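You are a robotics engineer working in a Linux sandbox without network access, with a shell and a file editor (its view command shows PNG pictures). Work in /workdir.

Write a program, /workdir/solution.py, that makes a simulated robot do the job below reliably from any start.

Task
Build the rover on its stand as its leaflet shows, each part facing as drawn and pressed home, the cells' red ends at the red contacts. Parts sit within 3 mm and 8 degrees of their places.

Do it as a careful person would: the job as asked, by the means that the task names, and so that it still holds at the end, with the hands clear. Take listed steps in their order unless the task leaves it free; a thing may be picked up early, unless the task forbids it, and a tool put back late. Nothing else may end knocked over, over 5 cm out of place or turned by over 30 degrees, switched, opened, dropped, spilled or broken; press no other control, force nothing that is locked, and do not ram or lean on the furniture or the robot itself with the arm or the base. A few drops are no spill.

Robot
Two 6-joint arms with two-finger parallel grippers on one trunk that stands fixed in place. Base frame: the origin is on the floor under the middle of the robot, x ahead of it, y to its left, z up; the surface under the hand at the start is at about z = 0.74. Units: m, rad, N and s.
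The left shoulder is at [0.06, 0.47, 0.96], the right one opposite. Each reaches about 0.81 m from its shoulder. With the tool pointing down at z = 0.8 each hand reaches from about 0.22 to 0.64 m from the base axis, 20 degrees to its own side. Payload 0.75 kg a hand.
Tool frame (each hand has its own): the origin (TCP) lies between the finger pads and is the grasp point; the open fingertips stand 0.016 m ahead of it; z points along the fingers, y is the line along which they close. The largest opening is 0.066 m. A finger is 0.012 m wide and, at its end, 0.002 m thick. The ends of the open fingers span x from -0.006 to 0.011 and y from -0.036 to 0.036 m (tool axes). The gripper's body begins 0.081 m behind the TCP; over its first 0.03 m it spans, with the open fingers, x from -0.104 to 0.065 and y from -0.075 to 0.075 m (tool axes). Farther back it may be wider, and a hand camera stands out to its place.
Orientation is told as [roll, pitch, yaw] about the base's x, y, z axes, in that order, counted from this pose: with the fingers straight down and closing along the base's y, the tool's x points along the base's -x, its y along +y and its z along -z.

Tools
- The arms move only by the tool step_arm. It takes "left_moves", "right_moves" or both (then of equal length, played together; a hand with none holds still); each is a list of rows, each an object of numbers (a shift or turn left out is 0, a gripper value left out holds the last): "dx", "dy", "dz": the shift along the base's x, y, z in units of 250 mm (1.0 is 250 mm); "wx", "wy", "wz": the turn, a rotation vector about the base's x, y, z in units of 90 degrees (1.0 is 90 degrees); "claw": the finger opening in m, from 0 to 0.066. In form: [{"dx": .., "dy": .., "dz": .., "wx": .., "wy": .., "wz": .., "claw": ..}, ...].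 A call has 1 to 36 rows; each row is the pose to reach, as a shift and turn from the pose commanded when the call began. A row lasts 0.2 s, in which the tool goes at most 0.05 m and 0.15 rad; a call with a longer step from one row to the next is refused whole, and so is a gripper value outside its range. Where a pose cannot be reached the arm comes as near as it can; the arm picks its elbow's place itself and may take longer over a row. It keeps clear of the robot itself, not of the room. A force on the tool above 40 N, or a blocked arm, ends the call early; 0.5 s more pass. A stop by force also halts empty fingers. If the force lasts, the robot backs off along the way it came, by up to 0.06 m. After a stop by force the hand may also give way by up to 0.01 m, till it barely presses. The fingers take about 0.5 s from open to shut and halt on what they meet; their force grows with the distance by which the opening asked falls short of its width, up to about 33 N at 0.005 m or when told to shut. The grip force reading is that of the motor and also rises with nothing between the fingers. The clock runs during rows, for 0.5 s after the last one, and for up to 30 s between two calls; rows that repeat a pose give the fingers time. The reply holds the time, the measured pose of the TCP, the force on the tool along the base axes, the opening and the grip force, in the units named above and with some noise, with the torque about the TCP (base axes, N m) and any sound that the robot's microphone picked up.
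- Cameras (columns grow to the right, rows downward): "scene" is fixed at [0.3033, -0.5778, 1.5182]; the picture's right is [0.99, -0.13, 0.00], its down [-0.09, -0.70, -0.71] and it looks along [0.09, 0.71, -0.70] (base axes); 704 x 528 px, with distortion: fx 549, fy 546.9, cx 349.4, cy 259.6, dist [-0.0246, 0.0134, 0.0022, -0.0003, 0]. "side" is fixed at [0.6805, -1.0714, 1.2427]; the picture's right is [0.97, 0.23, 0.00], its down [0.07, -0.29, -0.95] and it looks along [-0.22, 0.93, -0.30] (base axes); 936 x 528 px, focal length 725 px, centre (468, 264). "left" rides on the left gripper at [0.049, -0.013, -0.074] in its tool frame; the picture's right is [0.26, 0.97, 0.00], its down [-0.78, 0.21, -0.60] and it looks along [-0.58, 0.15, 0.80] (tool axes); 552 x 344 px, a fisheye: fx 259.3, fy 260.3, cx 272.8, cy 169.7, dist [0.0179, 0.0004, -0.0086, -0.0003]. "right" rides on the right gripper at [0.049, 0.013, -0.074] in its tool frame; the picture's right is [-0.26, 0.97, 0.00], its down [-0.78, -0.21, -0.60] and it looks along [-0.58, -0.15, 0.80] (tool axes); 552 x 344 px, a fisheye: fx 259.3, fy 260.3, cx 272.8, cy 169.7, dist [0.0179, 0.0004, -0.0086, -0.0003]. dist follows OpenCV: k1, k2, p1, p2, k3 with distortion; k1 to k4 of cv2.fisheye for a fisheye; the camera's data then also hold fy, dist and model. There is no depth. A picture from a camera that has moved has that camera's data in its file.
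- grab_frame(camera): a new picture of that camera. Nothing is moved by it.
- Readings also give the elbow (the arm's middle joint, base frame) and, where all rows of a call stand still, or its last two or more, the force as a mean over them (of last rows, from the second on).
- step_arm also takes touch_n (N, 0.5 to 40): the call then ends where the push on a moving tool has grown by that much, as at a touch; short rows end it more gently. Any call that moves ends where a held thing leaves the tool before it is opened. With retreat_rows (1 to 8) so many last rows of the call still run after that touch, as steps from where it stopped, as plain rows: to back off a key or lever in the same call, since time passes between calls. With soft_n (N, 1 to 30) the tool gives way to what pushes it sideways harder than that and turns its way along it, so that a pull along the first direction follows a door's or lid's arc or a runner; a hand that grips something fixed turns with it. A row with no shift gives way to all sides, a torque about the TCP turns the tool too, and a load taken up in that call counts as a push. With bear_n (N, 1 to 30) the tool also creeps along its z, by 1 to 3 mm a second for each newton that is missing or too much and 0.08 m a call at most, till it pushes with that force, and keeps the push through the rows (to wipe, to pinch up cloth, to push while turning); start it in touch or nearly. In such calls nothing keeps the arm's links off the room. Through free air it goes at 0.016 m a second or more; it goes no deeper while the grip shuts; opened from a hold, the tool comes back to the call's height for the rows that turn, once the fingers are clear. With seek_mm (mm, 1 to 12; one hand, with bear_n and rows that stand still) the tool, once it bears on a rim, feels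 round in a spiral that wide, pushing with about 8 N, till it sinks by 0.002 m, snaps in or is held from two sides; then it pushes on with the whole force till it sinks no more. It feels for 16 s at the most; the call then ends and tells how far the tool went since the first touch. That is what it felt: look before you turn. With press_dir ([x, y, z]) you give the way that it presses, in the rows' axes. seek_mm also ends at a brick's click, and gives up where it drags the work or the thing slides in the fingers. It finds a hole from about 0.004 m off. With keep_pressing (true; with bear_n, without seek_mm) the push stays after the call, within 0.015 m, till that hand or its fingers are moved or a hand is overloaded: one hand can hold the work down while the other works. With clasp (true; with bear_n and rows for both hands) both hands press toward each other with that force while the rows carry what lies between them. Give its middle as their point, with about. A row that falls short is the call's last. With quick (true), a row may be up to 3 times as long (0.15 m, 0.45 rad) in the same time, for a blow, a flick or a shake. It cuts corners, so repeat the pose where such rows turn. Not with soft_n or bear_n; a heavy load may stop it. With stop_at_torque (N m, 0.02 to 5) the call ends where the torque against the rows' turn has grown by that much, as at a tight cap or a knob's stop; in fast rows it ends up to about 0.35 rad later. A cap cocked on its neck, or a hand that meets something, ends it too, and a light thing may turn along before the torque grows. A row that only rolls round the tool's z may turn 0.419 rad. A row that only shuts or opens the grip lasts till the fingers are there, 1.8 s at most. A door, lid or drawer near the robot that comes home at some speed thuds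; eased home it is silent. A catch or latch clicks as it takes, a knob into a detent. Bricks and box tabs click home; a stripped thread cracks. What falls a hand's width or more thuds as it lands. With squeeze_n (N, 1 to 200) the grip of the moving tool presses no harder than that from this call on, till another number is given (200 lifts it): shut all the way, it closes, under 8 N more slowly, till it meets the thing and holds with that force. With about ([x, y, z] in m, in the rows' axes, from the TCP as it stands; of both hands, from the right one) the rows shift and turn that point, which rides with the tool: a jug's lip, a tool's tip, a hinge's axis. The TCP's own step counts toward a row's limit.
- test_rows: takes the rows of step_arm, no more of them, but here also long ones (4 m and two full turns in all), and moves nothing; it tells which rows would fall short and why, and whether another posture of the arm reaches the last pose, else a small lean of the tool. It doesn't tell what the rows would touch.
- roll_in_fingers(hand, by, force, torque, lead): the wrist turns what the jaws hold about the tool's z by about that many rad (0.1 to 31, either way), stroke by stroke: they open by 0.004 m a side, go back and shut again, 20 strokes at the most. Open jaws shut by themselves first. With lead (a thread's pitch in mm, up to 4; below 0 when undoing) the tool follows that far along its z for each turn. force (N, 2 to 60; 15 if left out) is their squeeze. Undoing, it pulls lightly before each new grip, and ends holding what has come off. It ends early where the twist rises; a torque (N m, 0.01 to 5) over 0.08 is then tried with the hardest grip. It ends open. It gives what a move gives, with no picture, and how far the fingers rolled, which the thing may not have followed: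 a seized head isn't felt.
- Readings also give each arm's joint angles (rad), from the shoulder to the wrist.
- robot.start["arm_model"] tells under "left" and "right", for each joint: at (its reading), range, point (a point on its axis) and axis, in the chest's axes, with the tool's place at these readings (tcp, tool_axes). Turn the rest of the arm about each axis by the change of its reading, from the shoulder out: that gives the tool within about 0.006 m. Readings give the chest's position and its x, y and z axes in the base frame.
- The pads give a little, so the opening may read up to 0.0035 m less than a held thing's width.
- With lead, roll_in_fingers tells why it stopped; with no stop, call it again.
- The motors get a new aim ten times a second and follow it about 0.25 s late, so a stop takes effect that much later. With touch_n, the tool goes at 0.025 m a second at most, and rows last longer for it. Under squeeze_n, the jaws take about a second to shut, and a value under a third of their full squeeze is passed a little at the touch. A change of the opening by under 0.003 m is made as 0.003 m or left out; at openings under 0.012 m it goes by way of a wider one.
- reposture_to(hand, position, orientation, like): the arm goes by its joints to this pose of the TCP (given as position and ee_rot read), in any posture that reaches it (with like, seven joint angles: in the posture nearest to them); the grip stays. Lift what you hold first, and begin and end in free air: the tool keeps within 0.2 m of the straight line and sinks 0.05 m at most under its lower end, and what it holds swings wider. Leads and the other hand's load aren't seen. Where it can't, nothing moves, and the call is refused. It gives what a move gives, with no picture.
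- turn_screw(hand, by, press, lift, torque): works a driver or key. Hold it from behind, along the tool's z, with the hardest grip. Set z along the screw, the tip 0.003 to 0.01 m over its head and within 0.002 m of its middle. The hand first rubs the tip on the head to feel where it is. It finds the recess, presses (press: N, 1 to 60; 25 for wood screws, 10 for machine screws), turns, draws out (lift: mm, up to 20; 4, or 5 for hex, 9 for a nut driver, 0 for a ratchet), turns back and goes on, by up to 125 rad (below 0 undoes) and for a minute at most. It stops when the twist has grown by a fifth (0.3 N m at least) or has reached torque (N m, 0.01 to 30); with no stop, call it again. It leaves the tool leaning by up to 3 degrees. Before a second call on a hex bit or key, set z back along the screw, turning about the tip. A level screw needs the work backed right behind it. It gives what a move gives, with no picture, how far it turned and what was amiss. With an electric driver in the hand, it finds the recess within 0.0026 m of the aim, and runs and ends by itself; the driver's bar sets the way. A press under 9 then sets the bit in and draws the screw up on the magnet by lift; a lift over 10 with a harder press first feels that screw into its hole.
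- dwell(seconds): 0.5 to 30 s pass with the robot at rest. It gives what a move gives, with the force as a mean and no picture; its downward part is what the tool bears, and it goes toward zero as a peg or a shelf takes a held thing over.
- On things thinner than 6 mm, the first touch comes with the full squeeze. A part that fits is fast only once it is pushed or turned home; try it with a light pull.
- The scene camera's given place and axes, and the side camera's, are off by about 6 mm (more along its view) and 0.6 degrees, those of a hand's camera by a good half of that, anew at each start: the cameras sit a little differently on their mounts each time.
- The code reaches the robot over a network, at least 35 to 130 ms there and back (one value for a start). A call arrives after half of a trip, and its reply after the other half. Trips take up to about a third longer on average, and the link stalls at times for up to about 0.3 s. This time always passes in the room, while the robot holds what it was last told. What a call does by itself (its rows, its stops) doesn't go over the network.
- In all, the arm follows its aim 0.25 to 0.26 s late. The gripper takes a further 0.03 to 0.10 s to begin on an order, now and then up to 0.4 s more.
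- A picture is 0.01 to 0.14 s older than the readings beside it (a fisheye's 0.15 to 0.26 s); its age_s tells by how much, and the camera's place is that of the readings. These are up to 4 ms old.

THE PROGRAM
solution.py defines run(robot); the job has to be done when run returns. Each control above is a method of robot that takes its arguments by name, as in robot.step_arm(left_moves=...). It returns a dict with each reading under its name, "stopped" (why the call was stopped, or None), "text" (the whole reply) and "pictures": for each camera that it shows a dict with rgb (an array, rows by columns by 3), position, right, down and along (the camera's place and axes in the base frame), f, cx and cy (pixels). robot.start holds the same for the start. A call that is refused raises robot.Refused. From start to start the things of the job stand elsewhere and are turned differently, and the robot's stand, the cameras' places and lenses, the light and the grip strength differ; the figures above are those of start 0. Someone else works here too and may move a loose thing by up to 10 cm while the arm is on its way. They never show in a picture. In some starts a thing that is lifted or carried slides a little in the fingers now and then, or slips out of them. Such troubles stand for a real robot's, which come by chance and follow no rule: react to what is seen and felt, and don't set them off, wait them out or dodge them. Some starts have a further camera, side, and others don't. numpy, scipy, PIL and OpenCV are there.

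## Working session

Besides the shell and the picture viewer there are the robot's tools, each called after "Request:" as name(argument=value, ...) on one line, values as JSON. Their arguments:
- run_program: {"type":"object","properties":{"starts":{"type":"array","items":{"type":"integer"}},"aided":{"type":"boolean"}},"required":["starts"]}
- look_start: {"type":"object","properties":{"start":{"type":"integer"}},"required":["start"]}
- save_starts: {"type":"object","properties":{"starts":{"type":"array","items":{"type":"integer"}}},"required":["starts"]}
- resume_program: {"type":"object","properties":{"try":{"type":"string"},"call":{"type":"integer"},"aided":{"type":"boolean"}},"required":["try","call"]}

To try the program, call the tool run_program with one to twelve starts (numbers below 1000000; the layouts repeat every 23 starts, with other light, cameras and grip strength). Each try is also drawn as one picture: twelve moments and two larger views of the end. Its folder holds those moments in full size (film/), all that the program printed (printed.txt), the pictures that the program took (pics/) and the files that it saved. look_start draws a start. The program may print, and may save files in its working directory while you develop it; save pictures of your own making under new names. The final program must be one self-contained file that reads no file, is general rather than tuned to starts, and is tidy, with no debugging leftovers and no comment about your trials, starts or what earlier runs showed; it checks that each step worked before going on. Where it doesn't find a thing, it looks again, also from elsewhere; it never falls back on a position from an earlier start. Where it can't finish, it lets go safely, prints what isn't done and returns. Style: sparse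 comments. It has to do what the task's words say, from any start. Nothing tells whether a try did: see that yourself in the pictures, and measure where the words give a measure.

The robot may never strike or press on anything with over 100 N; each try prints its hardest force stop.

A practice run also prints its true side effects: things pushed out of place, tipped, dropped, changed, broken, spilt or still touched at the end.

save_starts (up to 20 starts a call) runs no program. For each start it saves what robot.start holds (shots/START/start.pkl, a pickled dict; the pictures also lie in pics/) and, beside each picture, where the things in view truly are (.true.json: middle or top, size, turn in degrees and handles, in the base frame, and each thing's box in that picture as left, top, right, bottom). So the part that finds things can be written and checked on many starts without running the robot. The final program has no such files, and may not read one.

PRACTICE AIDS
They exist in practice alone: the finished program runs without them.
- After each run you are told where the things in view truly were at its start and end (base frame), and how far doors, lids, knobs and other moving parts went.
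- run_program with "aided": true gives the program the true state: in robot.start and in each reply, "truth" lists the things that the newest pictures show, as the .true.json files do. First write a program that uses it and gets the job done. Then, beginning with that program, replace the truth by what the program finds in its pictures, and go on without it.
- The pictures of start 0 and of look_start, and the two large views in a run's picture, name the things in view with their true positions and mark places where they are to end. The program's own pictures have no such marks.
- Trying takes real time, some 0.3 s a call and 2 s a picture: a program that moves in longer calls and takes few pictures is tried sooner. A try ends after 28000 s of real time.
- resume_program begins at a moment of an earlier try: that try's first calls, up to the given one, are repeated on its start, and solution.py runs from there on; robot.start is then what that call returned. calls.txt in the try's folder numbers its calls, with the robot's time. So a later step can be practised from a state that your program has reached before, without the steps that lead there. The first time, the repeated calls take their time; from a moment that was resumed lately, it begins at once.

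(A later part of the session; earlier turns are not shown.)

```bash
cd /workdir && cat src/h_search.py src/i_plan.py src/c_models.py; cat t_dev.py; cat V.py; ls runs | tail -20
```

```text
# ---------------------------------------------------------------- finding parts

LOOKOUTS = [(-90, 110), (-90, 300), (150, 320), (170, 120), (-90, -130), (-70, -340), (190, -340), (190, -130)]
FAINTEST = 0.25


class Missing(Trouble):
    """A part isn't where it was thought to be."""


def visibility(picture, points):
    pixels = picture.project(points)
    return np.mean(picture.inside(pixels) & (sample(picture.backdrop[0], pixels) > np.linalg.norm(points - picture.T[:3, 3], axis=1) - 12))


class Chart:
    """Gathers the hints of several pictures on a grid over the bench."""

    def __init__(self, pictures):
        z, x, y = np.meshgrid((5, 15, 30, 66, 92), np.arange(-216, 341, 4.0), np.arange(-464, 433, 4.0), indexing="ij")
        self.pictures, self.points, self.size, self.rays = pictures, np.c_[x.ravel(), y.ravel(), z.ravel()], z.shape, []
        index = np.flatnonzero((np.abs(self.points[:, :2]) < (125, 60)).all(1) | (self.points[:, 2] < 50))
        self.weight = np.full(len(self.points), 0.4)
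        for picture in pictures:
            pixels, reach = picture.project(self.points[index]), np.linalg.norm(self.points[index] - picture.T[:3, 3], axis=1)
            shown = picture.inside(pixels) & (sample(picture.backdrop[0], pixels) > reach - 15) & (picture.focal[0] / reach > 0.45)
            self.rays.append((index[shown], pixels[shown], np.minimum(picture.focal[0] / reach[shown], 1)))
            self.weight[index[shown]] += self.rays[-1][2]

    def spots(self, kind, taken, count):
        """Places where the pictures agree on a kind's colours, or on unexplained edges; best first."""
        value, points = np.zeros(len(self.points)), self.points
        for picture, (index, pixels, weight) in zip(self.pictures, self.rays):
            hint = picture.hint(kind.keys)
            for shape, T in taken:
                corners = picture.project(apply(T, shape.vertices))
                if picture.inside(corners).any() and np.ptp(corners, axis=0).max() < 400:
                    outline = cv2.convexHull(corners.round().astype(np.int32))
                    cv2.polylines(cv2.fillConvexPoly(hint, outline, 0), [outline], True, 0, 7)
            value[index] += weight * np.sqrt(sample(hint, pixels))
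        value = (value / self.weight) ** 2 * (1 - points[:, 2] / 400)
        value = np.ravel([cv2.GaussianBlur(layer, (0, 0), kind.shape.radius / 16 + 0.3) for layer in value.reshape(self.size)])
        found, top = [], value.max()
        while len(found) < count and value.max() > max(0.15 * top, 0.003):
            found.append(points[value.argmax()])
            value[np.linalg.norm(points[:, :2] - found[-1][:2], axis=1) < kind.shape.radius + 8] = 0
        return found


class Finder(Bench):
    """Finds the parts and keeps track of them."""

    def refreshed(self, picture, *but):
        return picture.posed(picture.T, self.bodies(*but) + picture.hands)

    def witnesses(self, pictures, spot, part):
        """The pictures that show a spot best, with all else that is known drawn in."""
        points = spot + sphere_points(30) * (1, 1, 0.2) * part.shape.radius
        worth = [visibility(p, points) ** 2 * p.focal[0] / np.linalg.norm(spot - p.T[:3, 3]) for p in pictures]
        return [self.refreshed(pictures[k], part) for k in np.argsort(worth)[:-5:-1] if worth[k] > 0.25 * max(worth)]

    def identify(self, part, chart):
        """Searches a chart's pictures for a part."""
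        kind, pictures, best = part.kind, chart.pictures, FAINTEST
        taken = [(other.shape, other.T) for other in self.parts if other.T is not None and not other.holder]
        for T in RACKED.get(part.name, ()):
            spot = apply(T, part.shape.middle)
            views = self.witnesses(pictures, spot, part)
            if views and all(apart(T, other)[0] > 15 for _, other in taken + part.dismissed) and (
                    kind.scorer(views, spot, 10)(T[None], 3)[0] > FAINTEST):
                part.T = T
                return
        for spot in chart.spots(kind, taken + part.dismissed, 6):
            views = self.witnesses(pictures, spot, part)
            if views:
                Ts, scores = kind.guesses(kind.scorer(views, spot, 35), spot, 4 + part.shape.radius / 4)
                if scores[0] > best:
                    part.T, best = Ts[0], scores[0]
                dbg("identify", part.name, spot, scores[:2], len(views))
            if best > 0.8:
                break

    def lost(self):
        return sorted((part for part in self.parts if part.T is None and not part.holder), key=lambda part: list(KINDS).index(part.name))

    def observer(self, spot, distance, **wishes):
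        """Brings the hand that has the better view of a spot there."""
        costs = [self.viewpoints(arm, spot, distance, **wishes)[1][0] + 1.5 * self.parked(arm) + 100 * bool(arm.load) for arm in self.arms]
        arm = self.arms[np.argmin(costs)]
        self.park(self.other(arm))
        self.go_to_view(arm, spot, distance, **wishes)
        return arm

    def survey(self, near=None, pictures=()):
        """Looks for the parts whose place isn't known: round a spot first, then all over the bench."""
        rounds = [(LOOKOUTS, 75), (np.array(LOOKOUTS[::-1]) + (25, 20), 55)]
        if near is not None:
            rounds.insert(0, ([near[:2] + offset for offset in ((0, 40), (0, -40))], 65))
        margin, self.margin = self.margin, 45
        for spots, elevation in rounds:
            pictures = list(pictures)
            for spot in spots:
                try:
                    arm = self.observer(np.r_[spot, 10], 290, elevation=elevation, unlike=[p.T[:3, 3] for p in pictures[-1:]])
                    pictures.append(self.look(arm))
                except Trouble:
                    continue
            for arm in self.arms:
                self.park(arm)
            chart = Chart(pictures + [self.overview()])
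            for part in self.lost():
                self.identify(part, chart)
            if not self.lost():
                break
        self.margin = margin

    def examine(self, part):
        """Looks at a loose part from close by and fixes its pose."""
        spot, part.views = part.middle, []
        for elevation in (70, 45, 50):
            arm = self.observer(spot, 120 + part.shape.radius, elevation=elevation, unlike=[p.T[:3, 3] for p in part.views], but=[part])
            part.views.append(self.look(arm, part))
            if len(part.views) > 1:
                Ts, scores = part.kind.guesses(part.kind.scorer(part.views, spot, 20), spot, 6, [part.T])
                rival = [s for T, s in zip(Ts, scores) if part.kind.gap(Ts[0], T)[1] > 25 * DEG]
                dbg("examine", part.name, scores[:3], rival[:1], part.kind.gap(part.T, Ts[0]))
                if scores[0] > 0.5 and max(rival, default=0) < 0.9 * scores[0]:
                    break
        if scores[0] < FAINTEST:
            part.dismissed = part.dismissed[-2:] + [(part.shape, part.T)]
            raise Missing(f"the {part.name} isn't where it was seen")
        part.T = fit_edges(part.shape, Ts[0], [(p, p.bodies) for p in part.views], belief(3, 6), (6, 4, 2), gap=2)[0]

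    @staticmethod
    def match(part, T, picture, shift, turn, R=np.eye(3)):
        """A part's pose in one picture, near T by these errors along the axes R, and the support for it."""
        shape, middle = part.shape, apply(T, part.shape.middle)
        prior = belief(shift, turn, R)
        support = supporter(shape, [Clues(picture, middle, shape.radius + 3 * np.max(shift))], 1.0 if part.kind.keys else 2.0)

        def score(Ts, spread):
            steps = np.c_[Ts[:, :3, :3] @ shape.middle + Ts[:, :3, 3] - middle, Rotation.from_matrix(Ts[:, :3, :3] @ T[:3, :3].T).as_rotvec()]
            return support(Ts, spread) - 0.01 * ((steps @ prior) * steps).sum(1)

        scale = np.array([1, 0.7, 0.5, 0.3, 0.2])
        Ts, scores = anneal(score, np.array([T] * 3), shape.middle, scale * np.max(shift), scale * np.max(turn), 50)
        lever = np.eye(6)
        lever[:3, 3:] = np.cross(np.eye(3), middle - T[:3, 3]).T
        found, info, (outline,) = fit_edges(shape, Ts[0], [(picture, picture.bodies)], lever.T @ prior @ lever, (5, 3, 2), T, 2)
        dbg_match(part, T, found, picture, outline, scores[0])
        return found, scores[0]


# ---------------------------------------------------------------- planning

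HANDOVER, RELAY, SKEW = 6.0, 5.0, 0.14
OPEN, RELEASE, STANDOFF = 9.0, 4.0, 35.0
BACK = pose((0, 0, -STANDOFF))


def hardship(arm, Ts, widths, opening, obstacles, also=(), slack=0.0):
    """How awkward and how tight each tool pose is; inf where it, or it shifted in these ways, can't be taken."""
    shape = Ts.shape[:-2]
    Ts, widths = Ts.reshape(-1, 4, 4), np.broadcast_to(widths, shape).ravel()
    index = np.flatnonzero(Ts[:, 2, 3] - 110 * Ts[:, 2, 2] > 25)
    cost, q = np.full(len(Ts), np.inf), np.zeros((len(Ts), 6))
    q[index], cost[index] = arm.strain(Ts[index])
    for shift in also:
        index = np.flatnonzero(np.isfinite(cost))
        cost[index] += 0.2 * arm.strain(poses(Ts[index, :3, 3] + shift, Ts[index, :3, :3]))[1]
    room = np.full(len(Ts), 5.0)
    for spheres in (lambda k: arm.limb(q[k]), lambda k: hand_at(Ts[k], widths[k] + opening, arm.side), lambda k: hand_at(Ts[k], widths[k], arm.side)):
        index = np.flatnonzero(np.isfinite(cost) & (room > 0))
        for k in np.array_split(index, len(index) // 3000 + 1):
            room[k] = np.minimum(room[k], clearance(obstacles, *spheres(k), 5) + slack)
    return (cost + tightness(room)).reshape(shape)


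def skewed(Ts, skew):
    """Tool poses turned about their pads, by angles about the vertical and about the level line across the jaws."""
    R = about(2, np.full(Ts.shape[:-2], skew[0] * DEG))
    if skew[1]:
        across = unit(np.cross(Ts[..., :3, 1], EZ)).reshape(-1, 3)
        R = R @ Rotation.from_rotvec(across * skew[1] * DEG).as_matrix().reshape(R.shape)
    R = R @ Ts[..., :3, :3]
    return poses(Ts[..., :3, :3] @ PAD + Ts[..., :3, 3] - R @ PAD, R)


def touches(arm, spots, costs, way, obstacles, avoid=None):
    """Tool poses that press the shut fingertips on one of the spots, the points that touch and the costs; best first."""
    R = np.array([swing(EZ, d) for d in sphere_points(400) if d @ way > 0.4])[:, None] @ about(2, np.arange(12) * np.pi / 6)
    R = np.tile(R.reshape(-1, 3, 3), (len(spots), 1, 1))
    spots, costs = (np.repeat(x, len(R) // len(x), 0) for x in (spots, costs))
    tips = (1.8, 0, 16) + (4.9, 2.1, 0) * np.clip(6 * way @ R, -1, 1)
    Ts = poses(spots - (R @ tips[..., None])[..., 0], R)
    costs = costs + (np.arccos(np.clip(R[..., 2] @ way, -1, 1)) / (45 * DEG)) ** 2
    costs += hardship(arm, poses(Ts[:, :3, 3] - 3 * way, R), 0.0, 0, obstacles, [-30 * way])
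    some = np.flatnonzero(np.isfinite(costs))
    if avoid and len(some):
        room = np.minimum(*(sphere_gap(*spheres, *avoid) for spheres in (hand_at(Ts[some], 0.0, arm.side), arm.limb(arm.strain(Ts[some])[0]))))
        costs[some] += 3 * tightness((room - 15) / 25 + 0.2)
    some = np.argsort(costs)[:np.isfinite(costs).sum()]
    return Ts[some], tips[some], costs[some]


class Plan:
    """What each grasp of a part costs each arm on the way to a seat, regrasps included."""

    def __init__(self, bench, part, seat):
        self.bench, self.part, self.seat = bench, part, seat
        self.kind, self.grasps = part.kind, part.kind.grasps
        self.values = {arm: self.seating(arm, self.grasps.Ts, self.grasps.widths).min(1) for arm in bench.arms}
        self.sweeps = 0

    def seating(self, arm, Gs, widths, slack=0.0):
        """The cost of seating the part with each grasp, in each of its like poses."""
        seat, goal = self.seat, self.bench.rover @ self.seat.T
        Ts = goal @ self.kind.symmetries @ Gs[:, None]
        lever = np.cross(Ts[..., :3, :3] @ PAD + Ts[..., :3, 3] - goal[:3, 3], seat.push)
        lean = np.arccos(np.clip(Ts[..., :3, 2] @ seat.push, -1, 1))
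        cost = 0.1 * np.abs((lever * Ts[..., :3, 1]).sum(-1)) + 0.04 * length(lever) + (lean / (48 * DEG)) ** 2
        return cost + hardship(arm, Ts, widths[:, None], RELEASE, self.bench.obstacles(self.part), [-(seat.depth + 25) * seat.push], slack)

    def worth(self, arm):
        return self.values[arm] + self.grasps.costs

    def takers(self, arm, G, width):
        """Grasps with which the other arm could take the part over: costs, indices and poses in the part's frame."""
        taker, grasps, symmetries = self.bench.other(arm), self.grasps, self.kind.symmetries
        index = grasps.best(self.worth(taker), 600 // len(symmetries))
        index = np.union1d(index, np.argsort(self.worth(taker))[:600 // len(symmetries)])
        Gs, index = (symmetries @ grasps.Ts[index, None]).reshape(-1, 4, 4), index.repeat(len(symmetries))
        facing = Gs[:, :3, 2] @ G[:3, 2]
        cost = HANDOVER + self.worth(taker)[index] + 1.5 * (1 + facing) ** 2
        keep = np.flatnonzero(np.isfinite(cost) & (facing < 0.3))
        keep = keep[np.argsort(cost[keep])[:250]]
        mine, sizes = hand_at(np.array([G, G]), np.array([width - 2, width + RELEASE]), arm.side)
        room = sphere_gap(*hand_at(Gs[keep], grasps.widths[index[keep]] + OPEN / 2, taker.side), mine.reshape(-1, 3), np.tile(sizes, 2) + 2)
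        cost = cost[keep] + tightness(room / 3)
        order = np.argsort(cost)[:np.isfinite(cost).sum()]
        return cost[order], index[keep[order]], Gs[keep[order]]

    def lying_value(self):
        return RELAY + min((self.worth(arm) + self.grasps.laying).min() for arm in self.values)

    def sweep(self, favourites):
        """Allows for one more regrasp."""
        lying, updates = self.lying_value(), {}
        for arm, values in self.values.items():
            updates[arm] = np.minimum(values, lying + self.grasps.laying)
            spread = self.grasps.best(self.grasps.costs + self.grasps.laying, 24)
            for k in np.union1d(self.grasps.best(favourites[arm], 24), spread):
                if updates[arm][k] > HANDOVER + self.worth(self.bench.other(arm)).min():
                    updates[arm][k] = self.takers(arm, self.grasps.Ts[k], self.grasps.widths[k])[0].min(initial=updates[arm][k])
        self.values, self.sweeps = updates, self.sweeps + 1

    def picking(self, arm, T, index, skew=(0, 0)):
        """Tool poses that take the part from pose T with these grasps, and their costs."""
        Ts = skewed(T @ self.kind.symmetries @ self.grasps.Ts[index, None], skew)
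        cost = hardship(arm, Ts, self.grasps.widths[index, None], OPEN + 0.3 * np.abs(skew).sum(), self.bench.obstacles(self.part), [25 * EZ])
        return Ts, cost + 1 + Ts[..., 2, 2] + SKEW * np.abs(skew) @ (1, 1.5)

    def clear_way(self, arm, T, width):
        Ts = np.array([T @ pose((0, 0, -STANDOFF * k)) for k in (0.3, 0.6, 1)])
        return np.isfinite(hardship(arm, Ts, width, OPEN, self.bench.obstacles(self.part))).all()
< truncated lines 268-395 >
... [(9.0, -32.5), (9.0, -20.00)], axis="y"),
            rod("lime", (0, 9.0), [(9.0, -20.00), (9.0, 32.5)], axis="y")]


def lamp():
    return [rod("silver", (0, 0), [(3.5, 0), (3.5, 8.0)]),
            rod("orange", (0, 0), [(7.0, 8.0), (7.0, 19.0), (5.6, 22.8), (0.5, 24.0)])]


def fuse():
    return [box("silver", (0, 0), (0.8, 7.3), (0, 7.0)),
            box("pink", (0, 0), (2.5, 9.5), (7.0, 20.0))]


def computer():
    solids = [box("green", (0, 0), (44.0, 28.0), (0, 1.6), corner=2.5),
              box("black", (6.0, 0), (12.2, 12.2), (1.6, 6.2), 1.8),
              box("black", (6.0, 0), (7.5, 7.5), (1.6, 2.4)),
              box("black", (-27.0, 0), (4.6, 14.7), (1.6, 9.6), 1.8)]
    solids += [box("silver", (35.5, y), (8.4, 7.2), (1.6, 16.6)) for y in (-8.0, 8.0)]
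    return solids + [rod("silver", at, [(3.2, 1.6), (3.2, 1.7)], 1.6) for at in both(38.0, 22.0)]


def motor_board():
    solids = [box("black", (0, 0), (2.2, 12.5), (0, 7.5)),
              box("red", (0, 0), (12.0, 20.0), (7.5, 9.1)),
              box("black", (6.0, 0), (3.5, 5.5), (9.1, 9.9))]
    for side in (-1, 1):
        solids += [box("blue", (-7.0, side * 10.0), (4.3, 9.0), (9.1, 18.7)),
                   rod("silver", (7.0, side * 14.0), [(3.4, 9.1), (3.4, 19.0)])]
    return solids


def heat_sink():
    pins = (-8.7, -2.9, 2.9, 8.7)
    return [box("copper", (0, 0), (10.0, 10.0), (0, 5.0))] + [
        box("copper", (x, y), (1.3, 1.3), (5.0, 16.0)) for x in pins for y in pins]


def scanner():
    return [rod("black", (0, 0), [(6.0, 0), (6.0, 12.0)]),
            rod("white", (0, 0), [(21.0, 12.0), (21.0, 21.8)]),
            rod("black", (0, 0), [(19.3, 21.8), (19.3, 28.8)]),
            rod("white", (0, 0), [(21.0, 28.8), (21.0, 33.8), (19.1, 36.0)])]


def bumper():
    return [box("black", (0, 0), (2.6, 15.0), (0, 8.0)),
            box("red", (0, 0), (6.0, 50.0), (8.0, 20.0), corner=3.0)]


def mast():
    return [box("grey", (0, 0), (6.0, 4.5), (0, 12.0)),
            box("grey", (0, 0), (8.0, 6.6), (12.0, 74.60)),
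            box("grey", (-2.00, 0), (11.00, 17.0), (74.60, 102.0)),
            rod("black", (0, 88.0), [(7.0, -18.0), (7.0, -12.0)], axis="x")]


def range_sensor():
    return [box("black", (0, 0), (1.2, 5.0), (0, 11.0)),
            box("teal", (0, 0), (1.2, 22.5), (11.0, 32.0))] + [
        rod("silver", (y, 21.8), [(8.0, -13.6), (8.0, -1.2)], axis="x") for y in (-13.0, 13.0)]


def wheel():
    return [rod("black", (0, 0), [(26.00, -10.0), (27.0, -8.00), (27.0, 8.00), (26.00, 10.0)], 20.00, axis="y"),
            rod("yellow", (0, 0), [(20.00, -8.01), (20.00, 8.01)], 2.70, axis="y")]


def fingers(gap, colour):
    blade = [(x, y, 16) for x in (-3.05, 6.7) for y in (-0.05, 2.15)] + [(17.7, 6.2, -36), (17.7, 25, -36), (-19, 25, -36)]
    blade += [(-28.5, 7.3, -57), (-28.5, 27.1, -57), (18.2, 7.3, -57), (18.2, 27.1, -57)]
    boss = loft([(circle(9.6), y) for y in (7.5, 26.6)], (16.8, -49.2), "y")
    root = loft([(rectangle(19.1, 9.5), z) for z in (-81, -57)], (-0.9, 17.5), "z")
    return [(colour, (np.array(points) + (0, gap / 2, 0)) * (1, side, 1), None, 0, "z")
            for side in (1, -1) for points in (blade, boss, root)]


@functools.cache
def hand_spheres(side):
    """Centres, radii and, for the fingers, the side to which they open; far from the tips they leave more room."""
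    rows = []
    for h in (1.2, 3.5, 6.5, 10.3, 15, 21, 28.5, 38, 50, 65, 83):
        k = min(h, 58)
        r = 1.0 + 0.16 * k
        for x in np.linspace(-3.05 - 0.35 * k + r, 6.7 + 0.21 * k - r, 4 if h < 5 else 3):
            rows += [(x, s * (0.12 * k + r), 16 - h, r + 0.05 * h, s) for s in (-1, 1)]
    rows += [(17, s * 17, -49, 15, s) for s in (-1, 1)]
    rows += [(0, y, -99, 27, 0) for y in (-56, -28, 0, 28, 56)]
    rows += [(0, 0, -130, 44, 0), (0, 0, -165, 44, 0), (0, 0, -200, 50, 0), (-45, 0, -112, 27, 0),
             (-80, -8, -104, 34, 0), (-80, 8, -104, 34, 0), (52, 13 * side, -86, 23, 0), (35, 13 * side, -110, 23, 0)]
    rows = np.array(rows)
    return rows[:, :3], rows[:, 3], rows[:, 4]


def hand_at(Ts, gap, side=0):
    """Spheres that fill a hand at each tool pose."""
    centres, radii, opening = hand_spheres(side)
    local = centres + (np.minimum(gap, 66.0)[..., None] * opening / 2)[..., None] * EY
    return local @ np.swapaxes(Ts[..., :3, :3], -1, -2) + Ts[..., None, :3, 3], radii
import pickle, time, re, traceback, os
np.set_printoptions(precision=1, suppress=True, linewidth=250)
DEV = dict(b=None, lines=[], pics=[], matches=[], calls=[], shots=[], truth={})
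def ang(step): return np.array(step) * [1, 1, 1, 57.3, 57.3, 57.3]
def extra(r):
    return " | ".join(l for l in r["text"].split("\n") if not re.match(r"(t|left_[a-z_ ]+|right_[a-z_ ]+|chest [a-z]+|.* joints allow a turn.*|stops so far):", l))[:300]
def dbg(*a):
    b = DEV["b"]
    line = "%4.0f c%d p%d " % (b.link.reply["t"], len(DEV["calls"]), len(DEV["pics"]) - 1) + " ".join(str(x) for x in a)
    open("dbg.txt", "a").write(line + "\n")
def dbg_match(part, T, found, picture, outline, score):
    X = apply(found, part.shape.middle); c = picture.project(X)[0]; r = 1.25 * part.shape.radius * picture.focal[0] / length(X - picture.T[:3, 3]) + 12; k = 260 / (2 * r)
    M = np.array([[k, 0, 130 - k * c[0]], [0, k, 130 - k * c[1]]]); im = cv2.warpAffine((255 * (picture.rgb / 255.) ** .65).astype(np.uint8), M, (260, 260), flags=cv2.INTER_CUBIC)
    for uv, a in list(zip(outline.pixels @ M[:, :2].T + M[:, 2], outline.weights)): cv2.circle(im, tuple((uv * 16).astype(int)), 10, (0, 255, 0) if a > .4 else (255, 0, 255), -1, cv2.LINE_AA, 4)
    text = "p%d %s %.2f w%.2f" % (len(DEV["pics"]) - 1, part.name, score, outline.weights.mean() if len(outline.weights) else 0)
    cv2.putText(im, text, (3, 14), 0, .42, (0, 0, 0), 3); cv2.putText(im, text, (3, 14), 0, .42, (255, 255, 0), 1)
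    os.makedirs("m", exist_ok=True); cv2.imwrite("m/%03d_%03d.jpg" % (len(DEV["pics"]) - 1, len(DEV["matches"])), im[..., ::-1])
    DEV["matches"].append(dict(pic=len(DEV["pics"]) - 1, name=part.name, prior=T, found=found, score=score, cam=picture.T, grey=picture.grey, w=outline.weights.mean() if len(outline.weights) else 0))
def dbg_step(arm, left, aside, turn, way):
    b = DEV["b"]
    open("steps.txt", "a").write("%4.0f c%d %s left %.1f aside %s turn %s push %.1f F %s lag %s\n" % (b.link.reply["t"], len(DEV["calls"]), arm.name, left, aside, turn * 57.3, arm.push(way), arm.force, arm.lag * 1e3))
def dbg_sight(arm, b, T, outline, doubt):
    open("sight.txt", "a").write("%4.0f p%d %s doubt %.1f jolted %d step %s n %.0f w %.2f\n" % (b.link.reply["t"], len(DEV["pics"]) - 1, arm.name, doubt, b.jolted, ang(between(b.rover, T)), outline.weights.sum(), outline.weights.mean() if len(outline.weights) else 0))
class Spy:
    def __init__(s, robot): s.r, s.start, s.Refused = robot, robot.start, robot.Refused
    def step_arm(s, **k):
        r = s.r.step_arm(**k); DEV["calls"].append((k, {a: v for a, v in r.items() if a not in ("pictures", "truth")})); DEV["shots"].append([a.aim for a in DEV["b"].arms])
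        if r["stopped"] or re.search("heard|reach|crack|clear|short", extra(r)): dbg("  ~", r["stopped"], extra(r))
        return r
    def grab_frame(s, camera):
        r = s.r.grab_frame(camera=camera); b = DEV["b"]; DEV["calls"].append((camera, None)); d = r["pictures"][camera]
        DEV["pics"].append(dict(cam=camera, data={k: v for k, v in d.items() if k != "rgb"}, jpg=cv2.imencode(".png", d["rgb"])[1], truth=r.get("truth"), q=[a.q for a in b.arms], gap=[a.gap for a in b.arms], tool=[a.tool for a in b.arms],
                                mount=[a.mount for a in b.arms], scene=b.scene_camera, rover=b.rover, easel=[T for _, T in b.easel], parts=[(p.name, p.T, p.holder and p.holder.name, p.grip, bool(p.seat)) for p in b.parts]))
        return r
_run, _init = run, Bench.__init__
def _spy_init(self, robot, parts):
    DEV["b"] = self; _init(self, robot, parts)
Bench.__init__ = _spy_init
def run(robot):
    t0 = time.process_time()
    try: _run(Spy(robot))
    except Exception: print(traceback.format_exc()[-900:])
    b = DEV["b"]
    print("t %.0f cpu %.0f pics %d calls %d seated %d" % (b.link.reply["t"], time.process_time() - t0, len(DEV["pics"]), len(DEV["calls"]), sum(bool(p.seat) for p in b.parts)))
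    pickle.dump(dict(aims=DEV["shots"], pics=DEV["pics"], matches=DEV["matches"], calls=DEV["calls"], arms=[dict(mount=a.mount, shoulder=a.chain.shoulder, heading=a.chain.heading, sightings=a.calibration.sightings) for a in b.arms]), open("log.pkl", "wb"))
import pickle,json,time,sys,glob,os,re
for _f in sorted(glob.glob('/workdir/src/*.py')): exec(compile(open(_f).read(),_f,'exec'))
def dbg(*a): print(*a)
def dbg_match(*a): pass
dbg_step=dbg_sight=dbg_match
np.set_printoptions(precision=2,suppress=True,linewidth=170)
def start(s): return pickle.load(open(f'/workdir/shots/{s}/start.pkl','rb'))
def gam(rgb,g=.65): return (255*(rgb/255.)**g).astype(np.uint8)
def overlay(p,outlines,sc=3,box=None,g=.65):
    im=cv2.resize(gam(p.rgb,g),None,fx=sc,fy=sc,interpolation=cv2.INTER_CUBIC)
    for o in outlines:
        w=getattr(o,'weights',np.ones(len(o.pixels)))
        for (u,v),a in zip(o.pixels,w): cv2.circle(im,(int(((u+.5)*sc-.5)*16),int(((v+.5)*sc-.5)*16)),13,(0,255,0) if a>.4 else (255,0,255),-1,cv2.LINE_AA,4)
    if box is not None: im=im[max(0,int(box[1]*sc)):int(box[3]*sc),max(0,int(box[0]*sc)):int(box[2]*sc)]
    return im
def around(p,shape,T,size=300,outl=None,pad=1.15,text='',draw=True):
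    X=apply(T,shape.middle); c=p.project(X)[0]; r=pad*shape.radius*p.focal[0]/np.linalg.norm(X-p.T[:3,3])+4; k=size/(2*r)
    M=np.array([[k,0,size/2-k*c[0]],[0,k,size/2-k*c[1]]]); im=cv2.warpAffine(gam(p.rgb),M,(size,size),flags=cv2.INTER_CUBIC)
    if draw:
        o=outl or Outline(p,shape,T,[b for b in p.bodies if b[0] is not shape or apart(b[1],T)[0]>8],max(1.5,5/k)); w=getattr(o,'weights',np.ones(len(o.pixels)))
        for uv,a in zip(o.pixels@M[:,:2].T+M[:,2],w): cv2.circle(im,tuple((uv*16).astype(int)),13,(0,255,0) if a>.4 else (255,0,255),-1,cv2.LINE_AA,4)
    if text: cv2.putText(im,text,(3,14),0,.45,(0,0,0),3); cv2.putText(im,text,(3,14),0,.45,(255,255,0),1)
    return im
def sheet(ims,nc,out='/workdir/tmp/a.png'):
    H=max(i.shape[0] for i in ims); W=max(i.shape[1] for i in ims)
    ims=[np.pad(i,((0,H-i.shape[0]),(0,W-i.shape[1]),(0,0))) for i in ims]
    while len(ims)%nc: ims.append(ims[0]*0)
    cv2.imwrite(out,np.vstack([np.hstack(ims[i:i+nc]) for i in range(0,len(ims),nc)])[...,::-1])
def truth0(s):
    T={}
    for f in glob.glob(f'/workdir/shots/{s%23}/pics/000_*.true.json'):
        for t in json.load(open(f))['things']: T[(t['name'],tuple(t['centre']))]=t
    return list(T.values())
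def centre(s):
    w=min([t['centre'] for t in truth0(s) if t['name']=='rover wheel'],key=lambda c:c[1])
    return np.array([w[0]*1000-93,w[1]*1000-172,740])
def ang(step): return np.array(step)*[1,1,1,57.3,57.3,57.3]
class Replay:
    def __init__(s,run):
        D=s.D=pickle.load(open(f'/workdir/runs/{run}/log.pkl','rb')); s.dz=pose((0,0,-2.4*run.startswith('010'))); s.log=D['log']; s.n=int(run.split('start')[1]); s.c=centre(s.n); s.cal=[]
        for k,a in enumerate(D['arms']):
            c=Calibration(Chain(2*k-1,a['shoulder'],a['heading'])); S=a['sightings']; c.add(*S[0]); c.sightings=list(S[:-1]); c.add(*S[-1]); c.add(*c.sightings.pop()); s.cal.append(c)
        T=D['easel']; s.fixed=STATION+[(LEAFLET,T),(LEAFLET_FOOT,T@inv(LEAFLET_LEAN))]
        s.racked=[(CELL,pose((-115.7+40*k,159.8,4))) for k in range(2)]+[(WHEEL,pose((92.2,171+46*k,31))) for k in range(4)]
    def pic(s,i,extra=[]):
        e=s.log[i]; p=Picture(e['data']); tools=[s.dz@c.predict(q)[0] for c,q in zip(s.cal,e['q'])]
        k={'left':0,'right':1}.get(e['cam']); T=s.dz@s.D['scene'] if k is None else tools[k]@s.D['arms'][k]['mount']
        p.hands=[(finger_shape(round(g) or -2),t) for g,t in zip(e['gap'],tools)]
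        return p.posed(T,s.fixed+s.racked+extra+p.hands)
CELL,WHEEL=Shape(cell()),Shape(wheel())
NAMES={'rover computer':'computer','rover heat sink':'heat sink','motor board':'motor board','rover fuse':'fuse','rover lamp':'lamp','laser scanner':'scanner','camera mast':'mast','range sensor':'range sensor','rover bumper':'bumper','rover wheel':'wheel','rover cell':'cell'}
def groups(R):
    G={}
    for i,e in enumerate(R.log):
        if isinstance(e['tag'],tuple) and e['tag'][0] in NAMES: G.setdefault((NAMES[e['tag'][0]],tuple(e['tag'][1])),[]).append(i)
    return G
class FakeRobot:
    def __init__(s,n): s.start=start(n)
def offline(run, cls=None):
    """A bench with a replay's calibration and parts found from its pictures."""
    R=Replay(run); R.racked=[]
    b=(cls or Finder)(FakeRobot(R.n),[Part(x.name) for x in SEATS]); b.easel=R.fixed[3:]; b.margin=20
    for a,c,d in zip(b.arms,R.cal,R.D['arms']):
        a.chain=c.chain; a.calibration=c; a.mount=d['mount']
        T=a.motors.forward(a.home); b.link.reply[a.name+'_position']=T[:3,3]/1000; b.link.reply[a.name+'_ee_rot']=Rotation.from_matrix(T[:3,:3]@TOOL_DOWN).as_euler('xyz')
    f=f'/workdir/tmp/found_{run}.pkl'
    if not os.path.exists(f):
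        C=Chart([R.pic(i) for i in range(17)])
        for p in b.lost(): b.identify(p,C)
        pickle.dump([p.T for p in b.parts],open(f,'wb'))
    for p,T in zip(b.parts,pickle.load(open(f,'rb'))):
        p.T=T.copy()
        if p.name not in RACKED: p.T[2,3]-=min(p.kind.lowest(p.T),0) if p.kind.lowest(p.T)<0 else p.kind.lowest(p.T)*(p.kind.lowest(p.T)<3)
    return b
class Log:
    def __init__(s,run):
        D=s.D=pickle.load(open(f'/workdir/runs/{run}/log.pkl','rb')); s.n=int(run.split('start')[1]); s.c=centre(s.n); s.calls,s.pics,s.matches=D['calls'],D['pics'],D['matches']
    def pic(s,i,but=()):
        e=s.pics[i]; p=Picture(dict(e['data'],rgb=cv2.imdecode(e['jpg'],1))); k={'left':0,'right':1}.get(e['cam'])
        p.hands=[(finger_shape(round(g) or -2),t) for g,t in zip(e['gap'],e['tool'])]
        bodies=[(CHASSIS,e.get('rover',pose()))]+STATION[1:]+list(zip((LEAFLET,LEAFLET_FOOT),e['easel']))+p.hands
        for n,T,h,grip,seated in e['parts']:
            if n in but and not seated: continue
            if h: bodies.append((KINDS[n].shape,e['tool'][h=='right']@grip))
            elif T is not None: bodies.append((KINDS[n].shape,T))
        return p.posed(e['scene'] if k is None else e['tool'][k]@e['mount'][k],bodies)
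def motors(side): return Chain(side,(60,-470*side,960))
def reply_pose(r,h): return pose(np.array(r[h+'_position'])*1000,Rotation.from_euler('xyz',r[h+'_ee_rot']).as_matrix()@TOOL_DOWN)
ROW=np.array([250,250,250,np.pi/2,np.pi/2,np.pi/2])
def row_step(w): return np.array([w.get(a,0) for a in ('dx','dy','dz','wx','wy','wz')])*ROW
006_start4
007_start4
008_start19
008_start6
008_start8
009_start4
010_start0
010_start13
010_start20
010_start4
011_start0
011_start13
012_start13
013_start13
014_start0
014_start13
014_start20
014_start4
014_start6
014_start9
```

```bash
cd /workdir && sed -n 108,180p src/i_plan.py; sed -n 1,75p src/c_models.py
```

```text
        Ts = skewed(T @ self.kind.symmetries @ self.grasps.Ts[index, None], skew)
        cost = hardship(arm, Ts, self.grasps.widths[index, None], OPEN + 0.3 * np.abs(skew).sum(), self.bench.obstacles(self.part), [25 * EZ])
        return Ts, cost + 1 + Ts[..., 2, 2] + SKEW * np.abs(skew) @ (1, 1.5)

    def clear_way(self, arm, T, width):
        Ts = np.array([T @ pose((0, 0, -STANDOFF * k)) for k in (0.3, 0.6, 1)])
        return np.isfinite(hardship(arm, Ts, width, OPEN, self.bench.obstacles(self.part))).all()

    def picks(self):
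        """The ways to pick the part up, best first: arm, grasp, its like pose and its skew."""
        everything, found = np.arange(len(self.grasps.Ts)), []
        for skews in ([(0, 0)], [(15, 0), (-15, 0), (0, 12), (0, -12)], [(a, b) for a in (-30, 0, 30) for b in (-24, 0, 24) if a or b]):
            if min((cost.min() for *_, cost in found), default=np.inf) > 2.5:
                found += [(arm, skew, self.picking(arm, self.part.T, everything, skew)[1]) for arm in self.values for skew in skews]
        favourites = {arm: np.min([cost.min(1) for other, _, cost in found if other is arm], 0) + self.grasps.costs for arm in self.values}
        least = min(favourites[arm].min() for arm in self.values) + min(self.worth(arm).min() for arm in self.values)
        while self.sweeps < 3 and min((favourites[arm] + self.values[arm]).min() for arm in self.values) > least + RELAY * (self.sweeps + 1) + 3 * self.sweeps:
            self.sweep(favourites)
        ways = []
        for arm, skew, cost in found:
            total = cost.min(1) + self.worth(arm)
            ways += [(total[k], arm, k, cost[k].argmin(), skew) for k in self.grasps.best(total, 12)]
        for total, arm, k, like, skew in sorted(ways, key=lambda way: way[0]):
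            G = self.kind.symmetries[like] @ self.grasps.Ts[k]
            if self.clear_way(arm, skewed(self.part.T @ G, skew), self.grasps.widths[k]):
                dbg("pick", self.part.name, arm.name, "total %.1f value %.1f" % (total, self.values[arm][k]), "sweeps", self.sweeps, skew, self.grasps.widths[k], G[:3, 2], apply(G, PAD))
                yield arm, G, self.grasps.widths[k], skew

    def meetings(self, arm, G, width):
        """Poses of the part in the air at which the other arm can take it, with that arm's grasp; best first."""
        taker, obstacles, found = self.bench.other(arm), self.bench.obstacles(self.part), []
        costs, index, Gs = self.takers(arm, G, width)
        middle = (arm.chain.shoulder + taker.chain.shoulder) / 2 * (1, 1, 0)
        Ts = poses(middle + RANDOM.uniform((230, -200, 70), (380, 200, 260), (6000, 3)), Rotation.random(6000, random_state=RANDOM).as_matrix())
        Ts = Ts @ pose(-apply(G, PAD))
        own = arm.strain(Ts @ G)[1] + (Ts @ G)[:, 2, 3] / 200
        Ts, own = Ts[np.isfinite(own)], own[np.isfinite(own)]
        for k in np.sort(np.unique(self.grasps.family[index], return_index=True)[1])[:6]:
            wide = self.grasps.widths[index[k]]
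            cost = costs[k] + own + taker.strain(Ts @ Gs[k])[1] + taker.strain(Ts @ Gs[k] @ BACK)[1]
            some = np.argsort(cost)[:min(60, np.isfinite(cost).sum())]
            for hand, grasp, gap in ((arm, G, width), (taker, Gs[k], wide)):
                centres, radii = hand_at(Ts[some] @ grasp, gap + OPEN, hand.side)
                cost[some] += tightness(clearance(obstacles, centres, radii + 25) / 10) + hardship(hand, Ts[some] @ grasp @ BACK, gap, OPEN, obstacles)
            found += [(cost[j], Ts[j], Gs[k], wide) for j in some if np.isfinite(cost[j])]
        return sorted(found, key=lambda way: way[0])

    def relays(self, arm, G, width):
        """Poses on the mat in which to leave the part for a better grasp, with their costs; best first."""
        kind, obstacles = self.kind, self.bench.obstacles(self.part)
        spots = RANDOM.uniform((-175, -370, 0), (250, 370, 0), (900, 3))
        others = [body for body in obstacles if body[0] is not BENCH]
        spots = spots[clearance(others, spots[:, None] + 5 * EZ, np.ones(1), 80) > self.part.shape.radius + 8]
        Ts = poses(spots[RANDOM.integers(len(spots), size=3000)], about(2, RANDOM.uniform(0, 2 * np.pi, 3000))) @ kind.lying
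        Ts = Ts @ kind.symmetries[RANDOM.integers(len(kind.symmetries), size=len(Ts))]
        cost = hardship(arm, Ts @ G, width, OPEN, obstacles, [40 * EZ])
        Ts, cost = Ts[np.isfinite(cost)][:300], cost[np.isfinite(cost)][:300]
        onward = np.full(len(Ts), np.inf)
        for taker in self.values:
            index = self.grasps.best(self.worth(taker) + self.grasps.laying, 12)
            tools = Ts[:, None, None] @ kind.symmetries @ self.grasps.Ts[index, None]
            rough = taker.strain(tools)[1] + 2 * (1 + tools[..., 2, 2]) + np.where(tools[..., 2, 2] < -0.6, 0, np.inf)
            rough = (rough.min(2) + self.worth(taker)[index]).min(1, initial=np.inf)
            for j in np.argsort(cost + rough)[:min(12, np.isfinite(rough).sum())]:
                onward[j] = min(onward[j], (self.picking(taker, Ts[j], index)[1].min(1) + self.worth(taker)[index]).min())
        cost = RELAY + cost + onward
        return [(cost[j], Ts[j]) for j in np.argsort(cost)[:np.isfinite(cost).sum()] if self.clear_way(arm, Ts[j] @ G, width)]
# ---------------------------------------------------------------- shapes
# The world's origin is on the mat under the middle of the chassis. A part's origin is the
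# middle of the end that goes in first, and its axes are the world's once it is in place.

def both(*values):
    return itertools.product(*[(-v, v) for v in values])


def chassis():
    deck = 54.6
    solids = [box("blue", (0, 0), (110.0, 41.37), (51.80, deck), corner=2.0),
              box("black", (-55.55, 0), (9.00, 7.55), (deck, 68.45), 1.70),
              box("black", (-81.40, 0), (3.80, 7.50), (deck, 69.40), 1.40),
              box("black", (-104.25, 0), (5.30, 17.65), (deck, 63.05), 2.45),
              box("black", (63.60, -28.80), (3.55, 9.80), (deck, 63.41), 2.30),
              rod("black", (86.60, 0), [(10.65, deck), (10.65, 77.50)], 7.30)]
    for side in (-1, 1):
        solids.append(rod("black", (-58.55, side * 30.75), [(6.80, deck), (6.80, 63.40)], 4.60))
        for x in (-30.70, 44.90):
            solids += [rod("white", (x, side * 21.90), [(2.90, deck), (2.90, 81.50)]),
                       rod("white", (x, side * 21.90), [(1.44, 81.50), (1.44, 85.40), (0.5, 87.40)])]
        for x in (-38.75, 52.90):
            solids.append(box("yellow", (x, side * 29.0), (17.60, 10.60), (30.00, 51.80)))
        for x in (-44.50, 59.00):
            solids += [rod("white", (x, 40.70), [(4.80, side * 39.6), (4.80, side * 46.70)], axis="y"),
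                       rod("white", (x, 40.70), [(2.60, side * 46.70), (2.60, side * 57.90), (1.2, side * 60.60)], axis="y")]
    for x in (-9.80, 24.00):
        solids += [box("black", (x, 0), (12.35, 36.60), (deck, 56.50)),
                   box("black", (x, 34.80), (5.95, 1.90), (56.50, 72.30)),
                   box("red", (x, -34.80), (5.95, 1.90), (56.50, 72.30)),
                   box("red", (x, -24.80), (6.00, 7.00), (56.50, 56.8))]
        solids += [box("black", (x + a, b), (1.30, 2.91), (56.50, 66.30)) for a, b in both(11.00, 19.85)]
    return solids


def fixtures():
    plates = [((7.3, 0), (88, 41.2)), ((-97.5, 159.5), (42, 42)), ((92.1, 239.3), (32, 95)), ((102.1, -224.2), (25, 110)),
              ((-2.7, -224.2), (18, 100)), ((-102.6, -214.2), (13, 35)), ((-67.5, 274.6), (30, 19.5))]
    pockets = [((102.1, -224.2), (9.3, 7.8), 16.7), ((102.1, -296.2), (4.3, 8.1), 15.7), ((-2.7, -156.2), (5.9, 16), 12.8),
               ((-2.7, -216.2), (4.1, 10.4), 11.7), ((-102.6, -214.2), (5.9, 18.3), 12.8)]
    pockets += [((x, 159.8), (12.5, 35.8), 10) for x in (-115.7, -75.7)]
    pockets += [((92.2, 171 + 46 * k), (26.5, 13.4), 14) for k in range(4)]
    solids = [box("white", at, half, (0, 4)) for at, half in plates]
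    solids += [box("white", at, half, (4, top), 2.9) for at, half, top in pockets]
    solids += [rod("white", (-2.7, y), [(7.0, 4), (7.0, 12.9)], 3.8) for y in (-258.1, -298.1)]
    solids += [box("white", (-67.5, y), (30, 4), (4, 10)) for y in (259.1, 289.5)]
    return solids + [rod("white", (102.1, -146.2), [(9.8, 4), (9.8, 16.8)], 6.3), box("white", (7.3, 0), (73, 14), (4, 51))]


def bench():
    return [box("mat", (112.5, 0), (304.5, 393.5), (-1.0, 0), corner=20.0),
            box("wood", (150, -400), (367, 833), (-30, -1.0))]


def next_station():
    return [box("blind", (150, -730), (367, 230), (0, 120))]


def leaflet():
    return [box("white", (0, 0), (1.5, 213.5), (0, 299.0))]


def leaflet_foot():
    return [box("white", (95.5, 0), (95.5, 213.5), (0, 2.0))]


def cell():
    return [rod("red", (0, 9.0), [(9.0, -32.5), (9.0, -20.00)], axis="y"),
            rod("lime", (0, 9.0), [(9.0, -20.00), (9.0, 32.5)], axis="y")]


def lamp():
    return [rod("silver", (0, 0), [(3.5, 0), (3.5, 8.0)]),
            rod("orange", (0, 0), [(7.0, 8.0), (7.0, 19.0), (5.6, 22.8), (0.5, 24.0)])]
```

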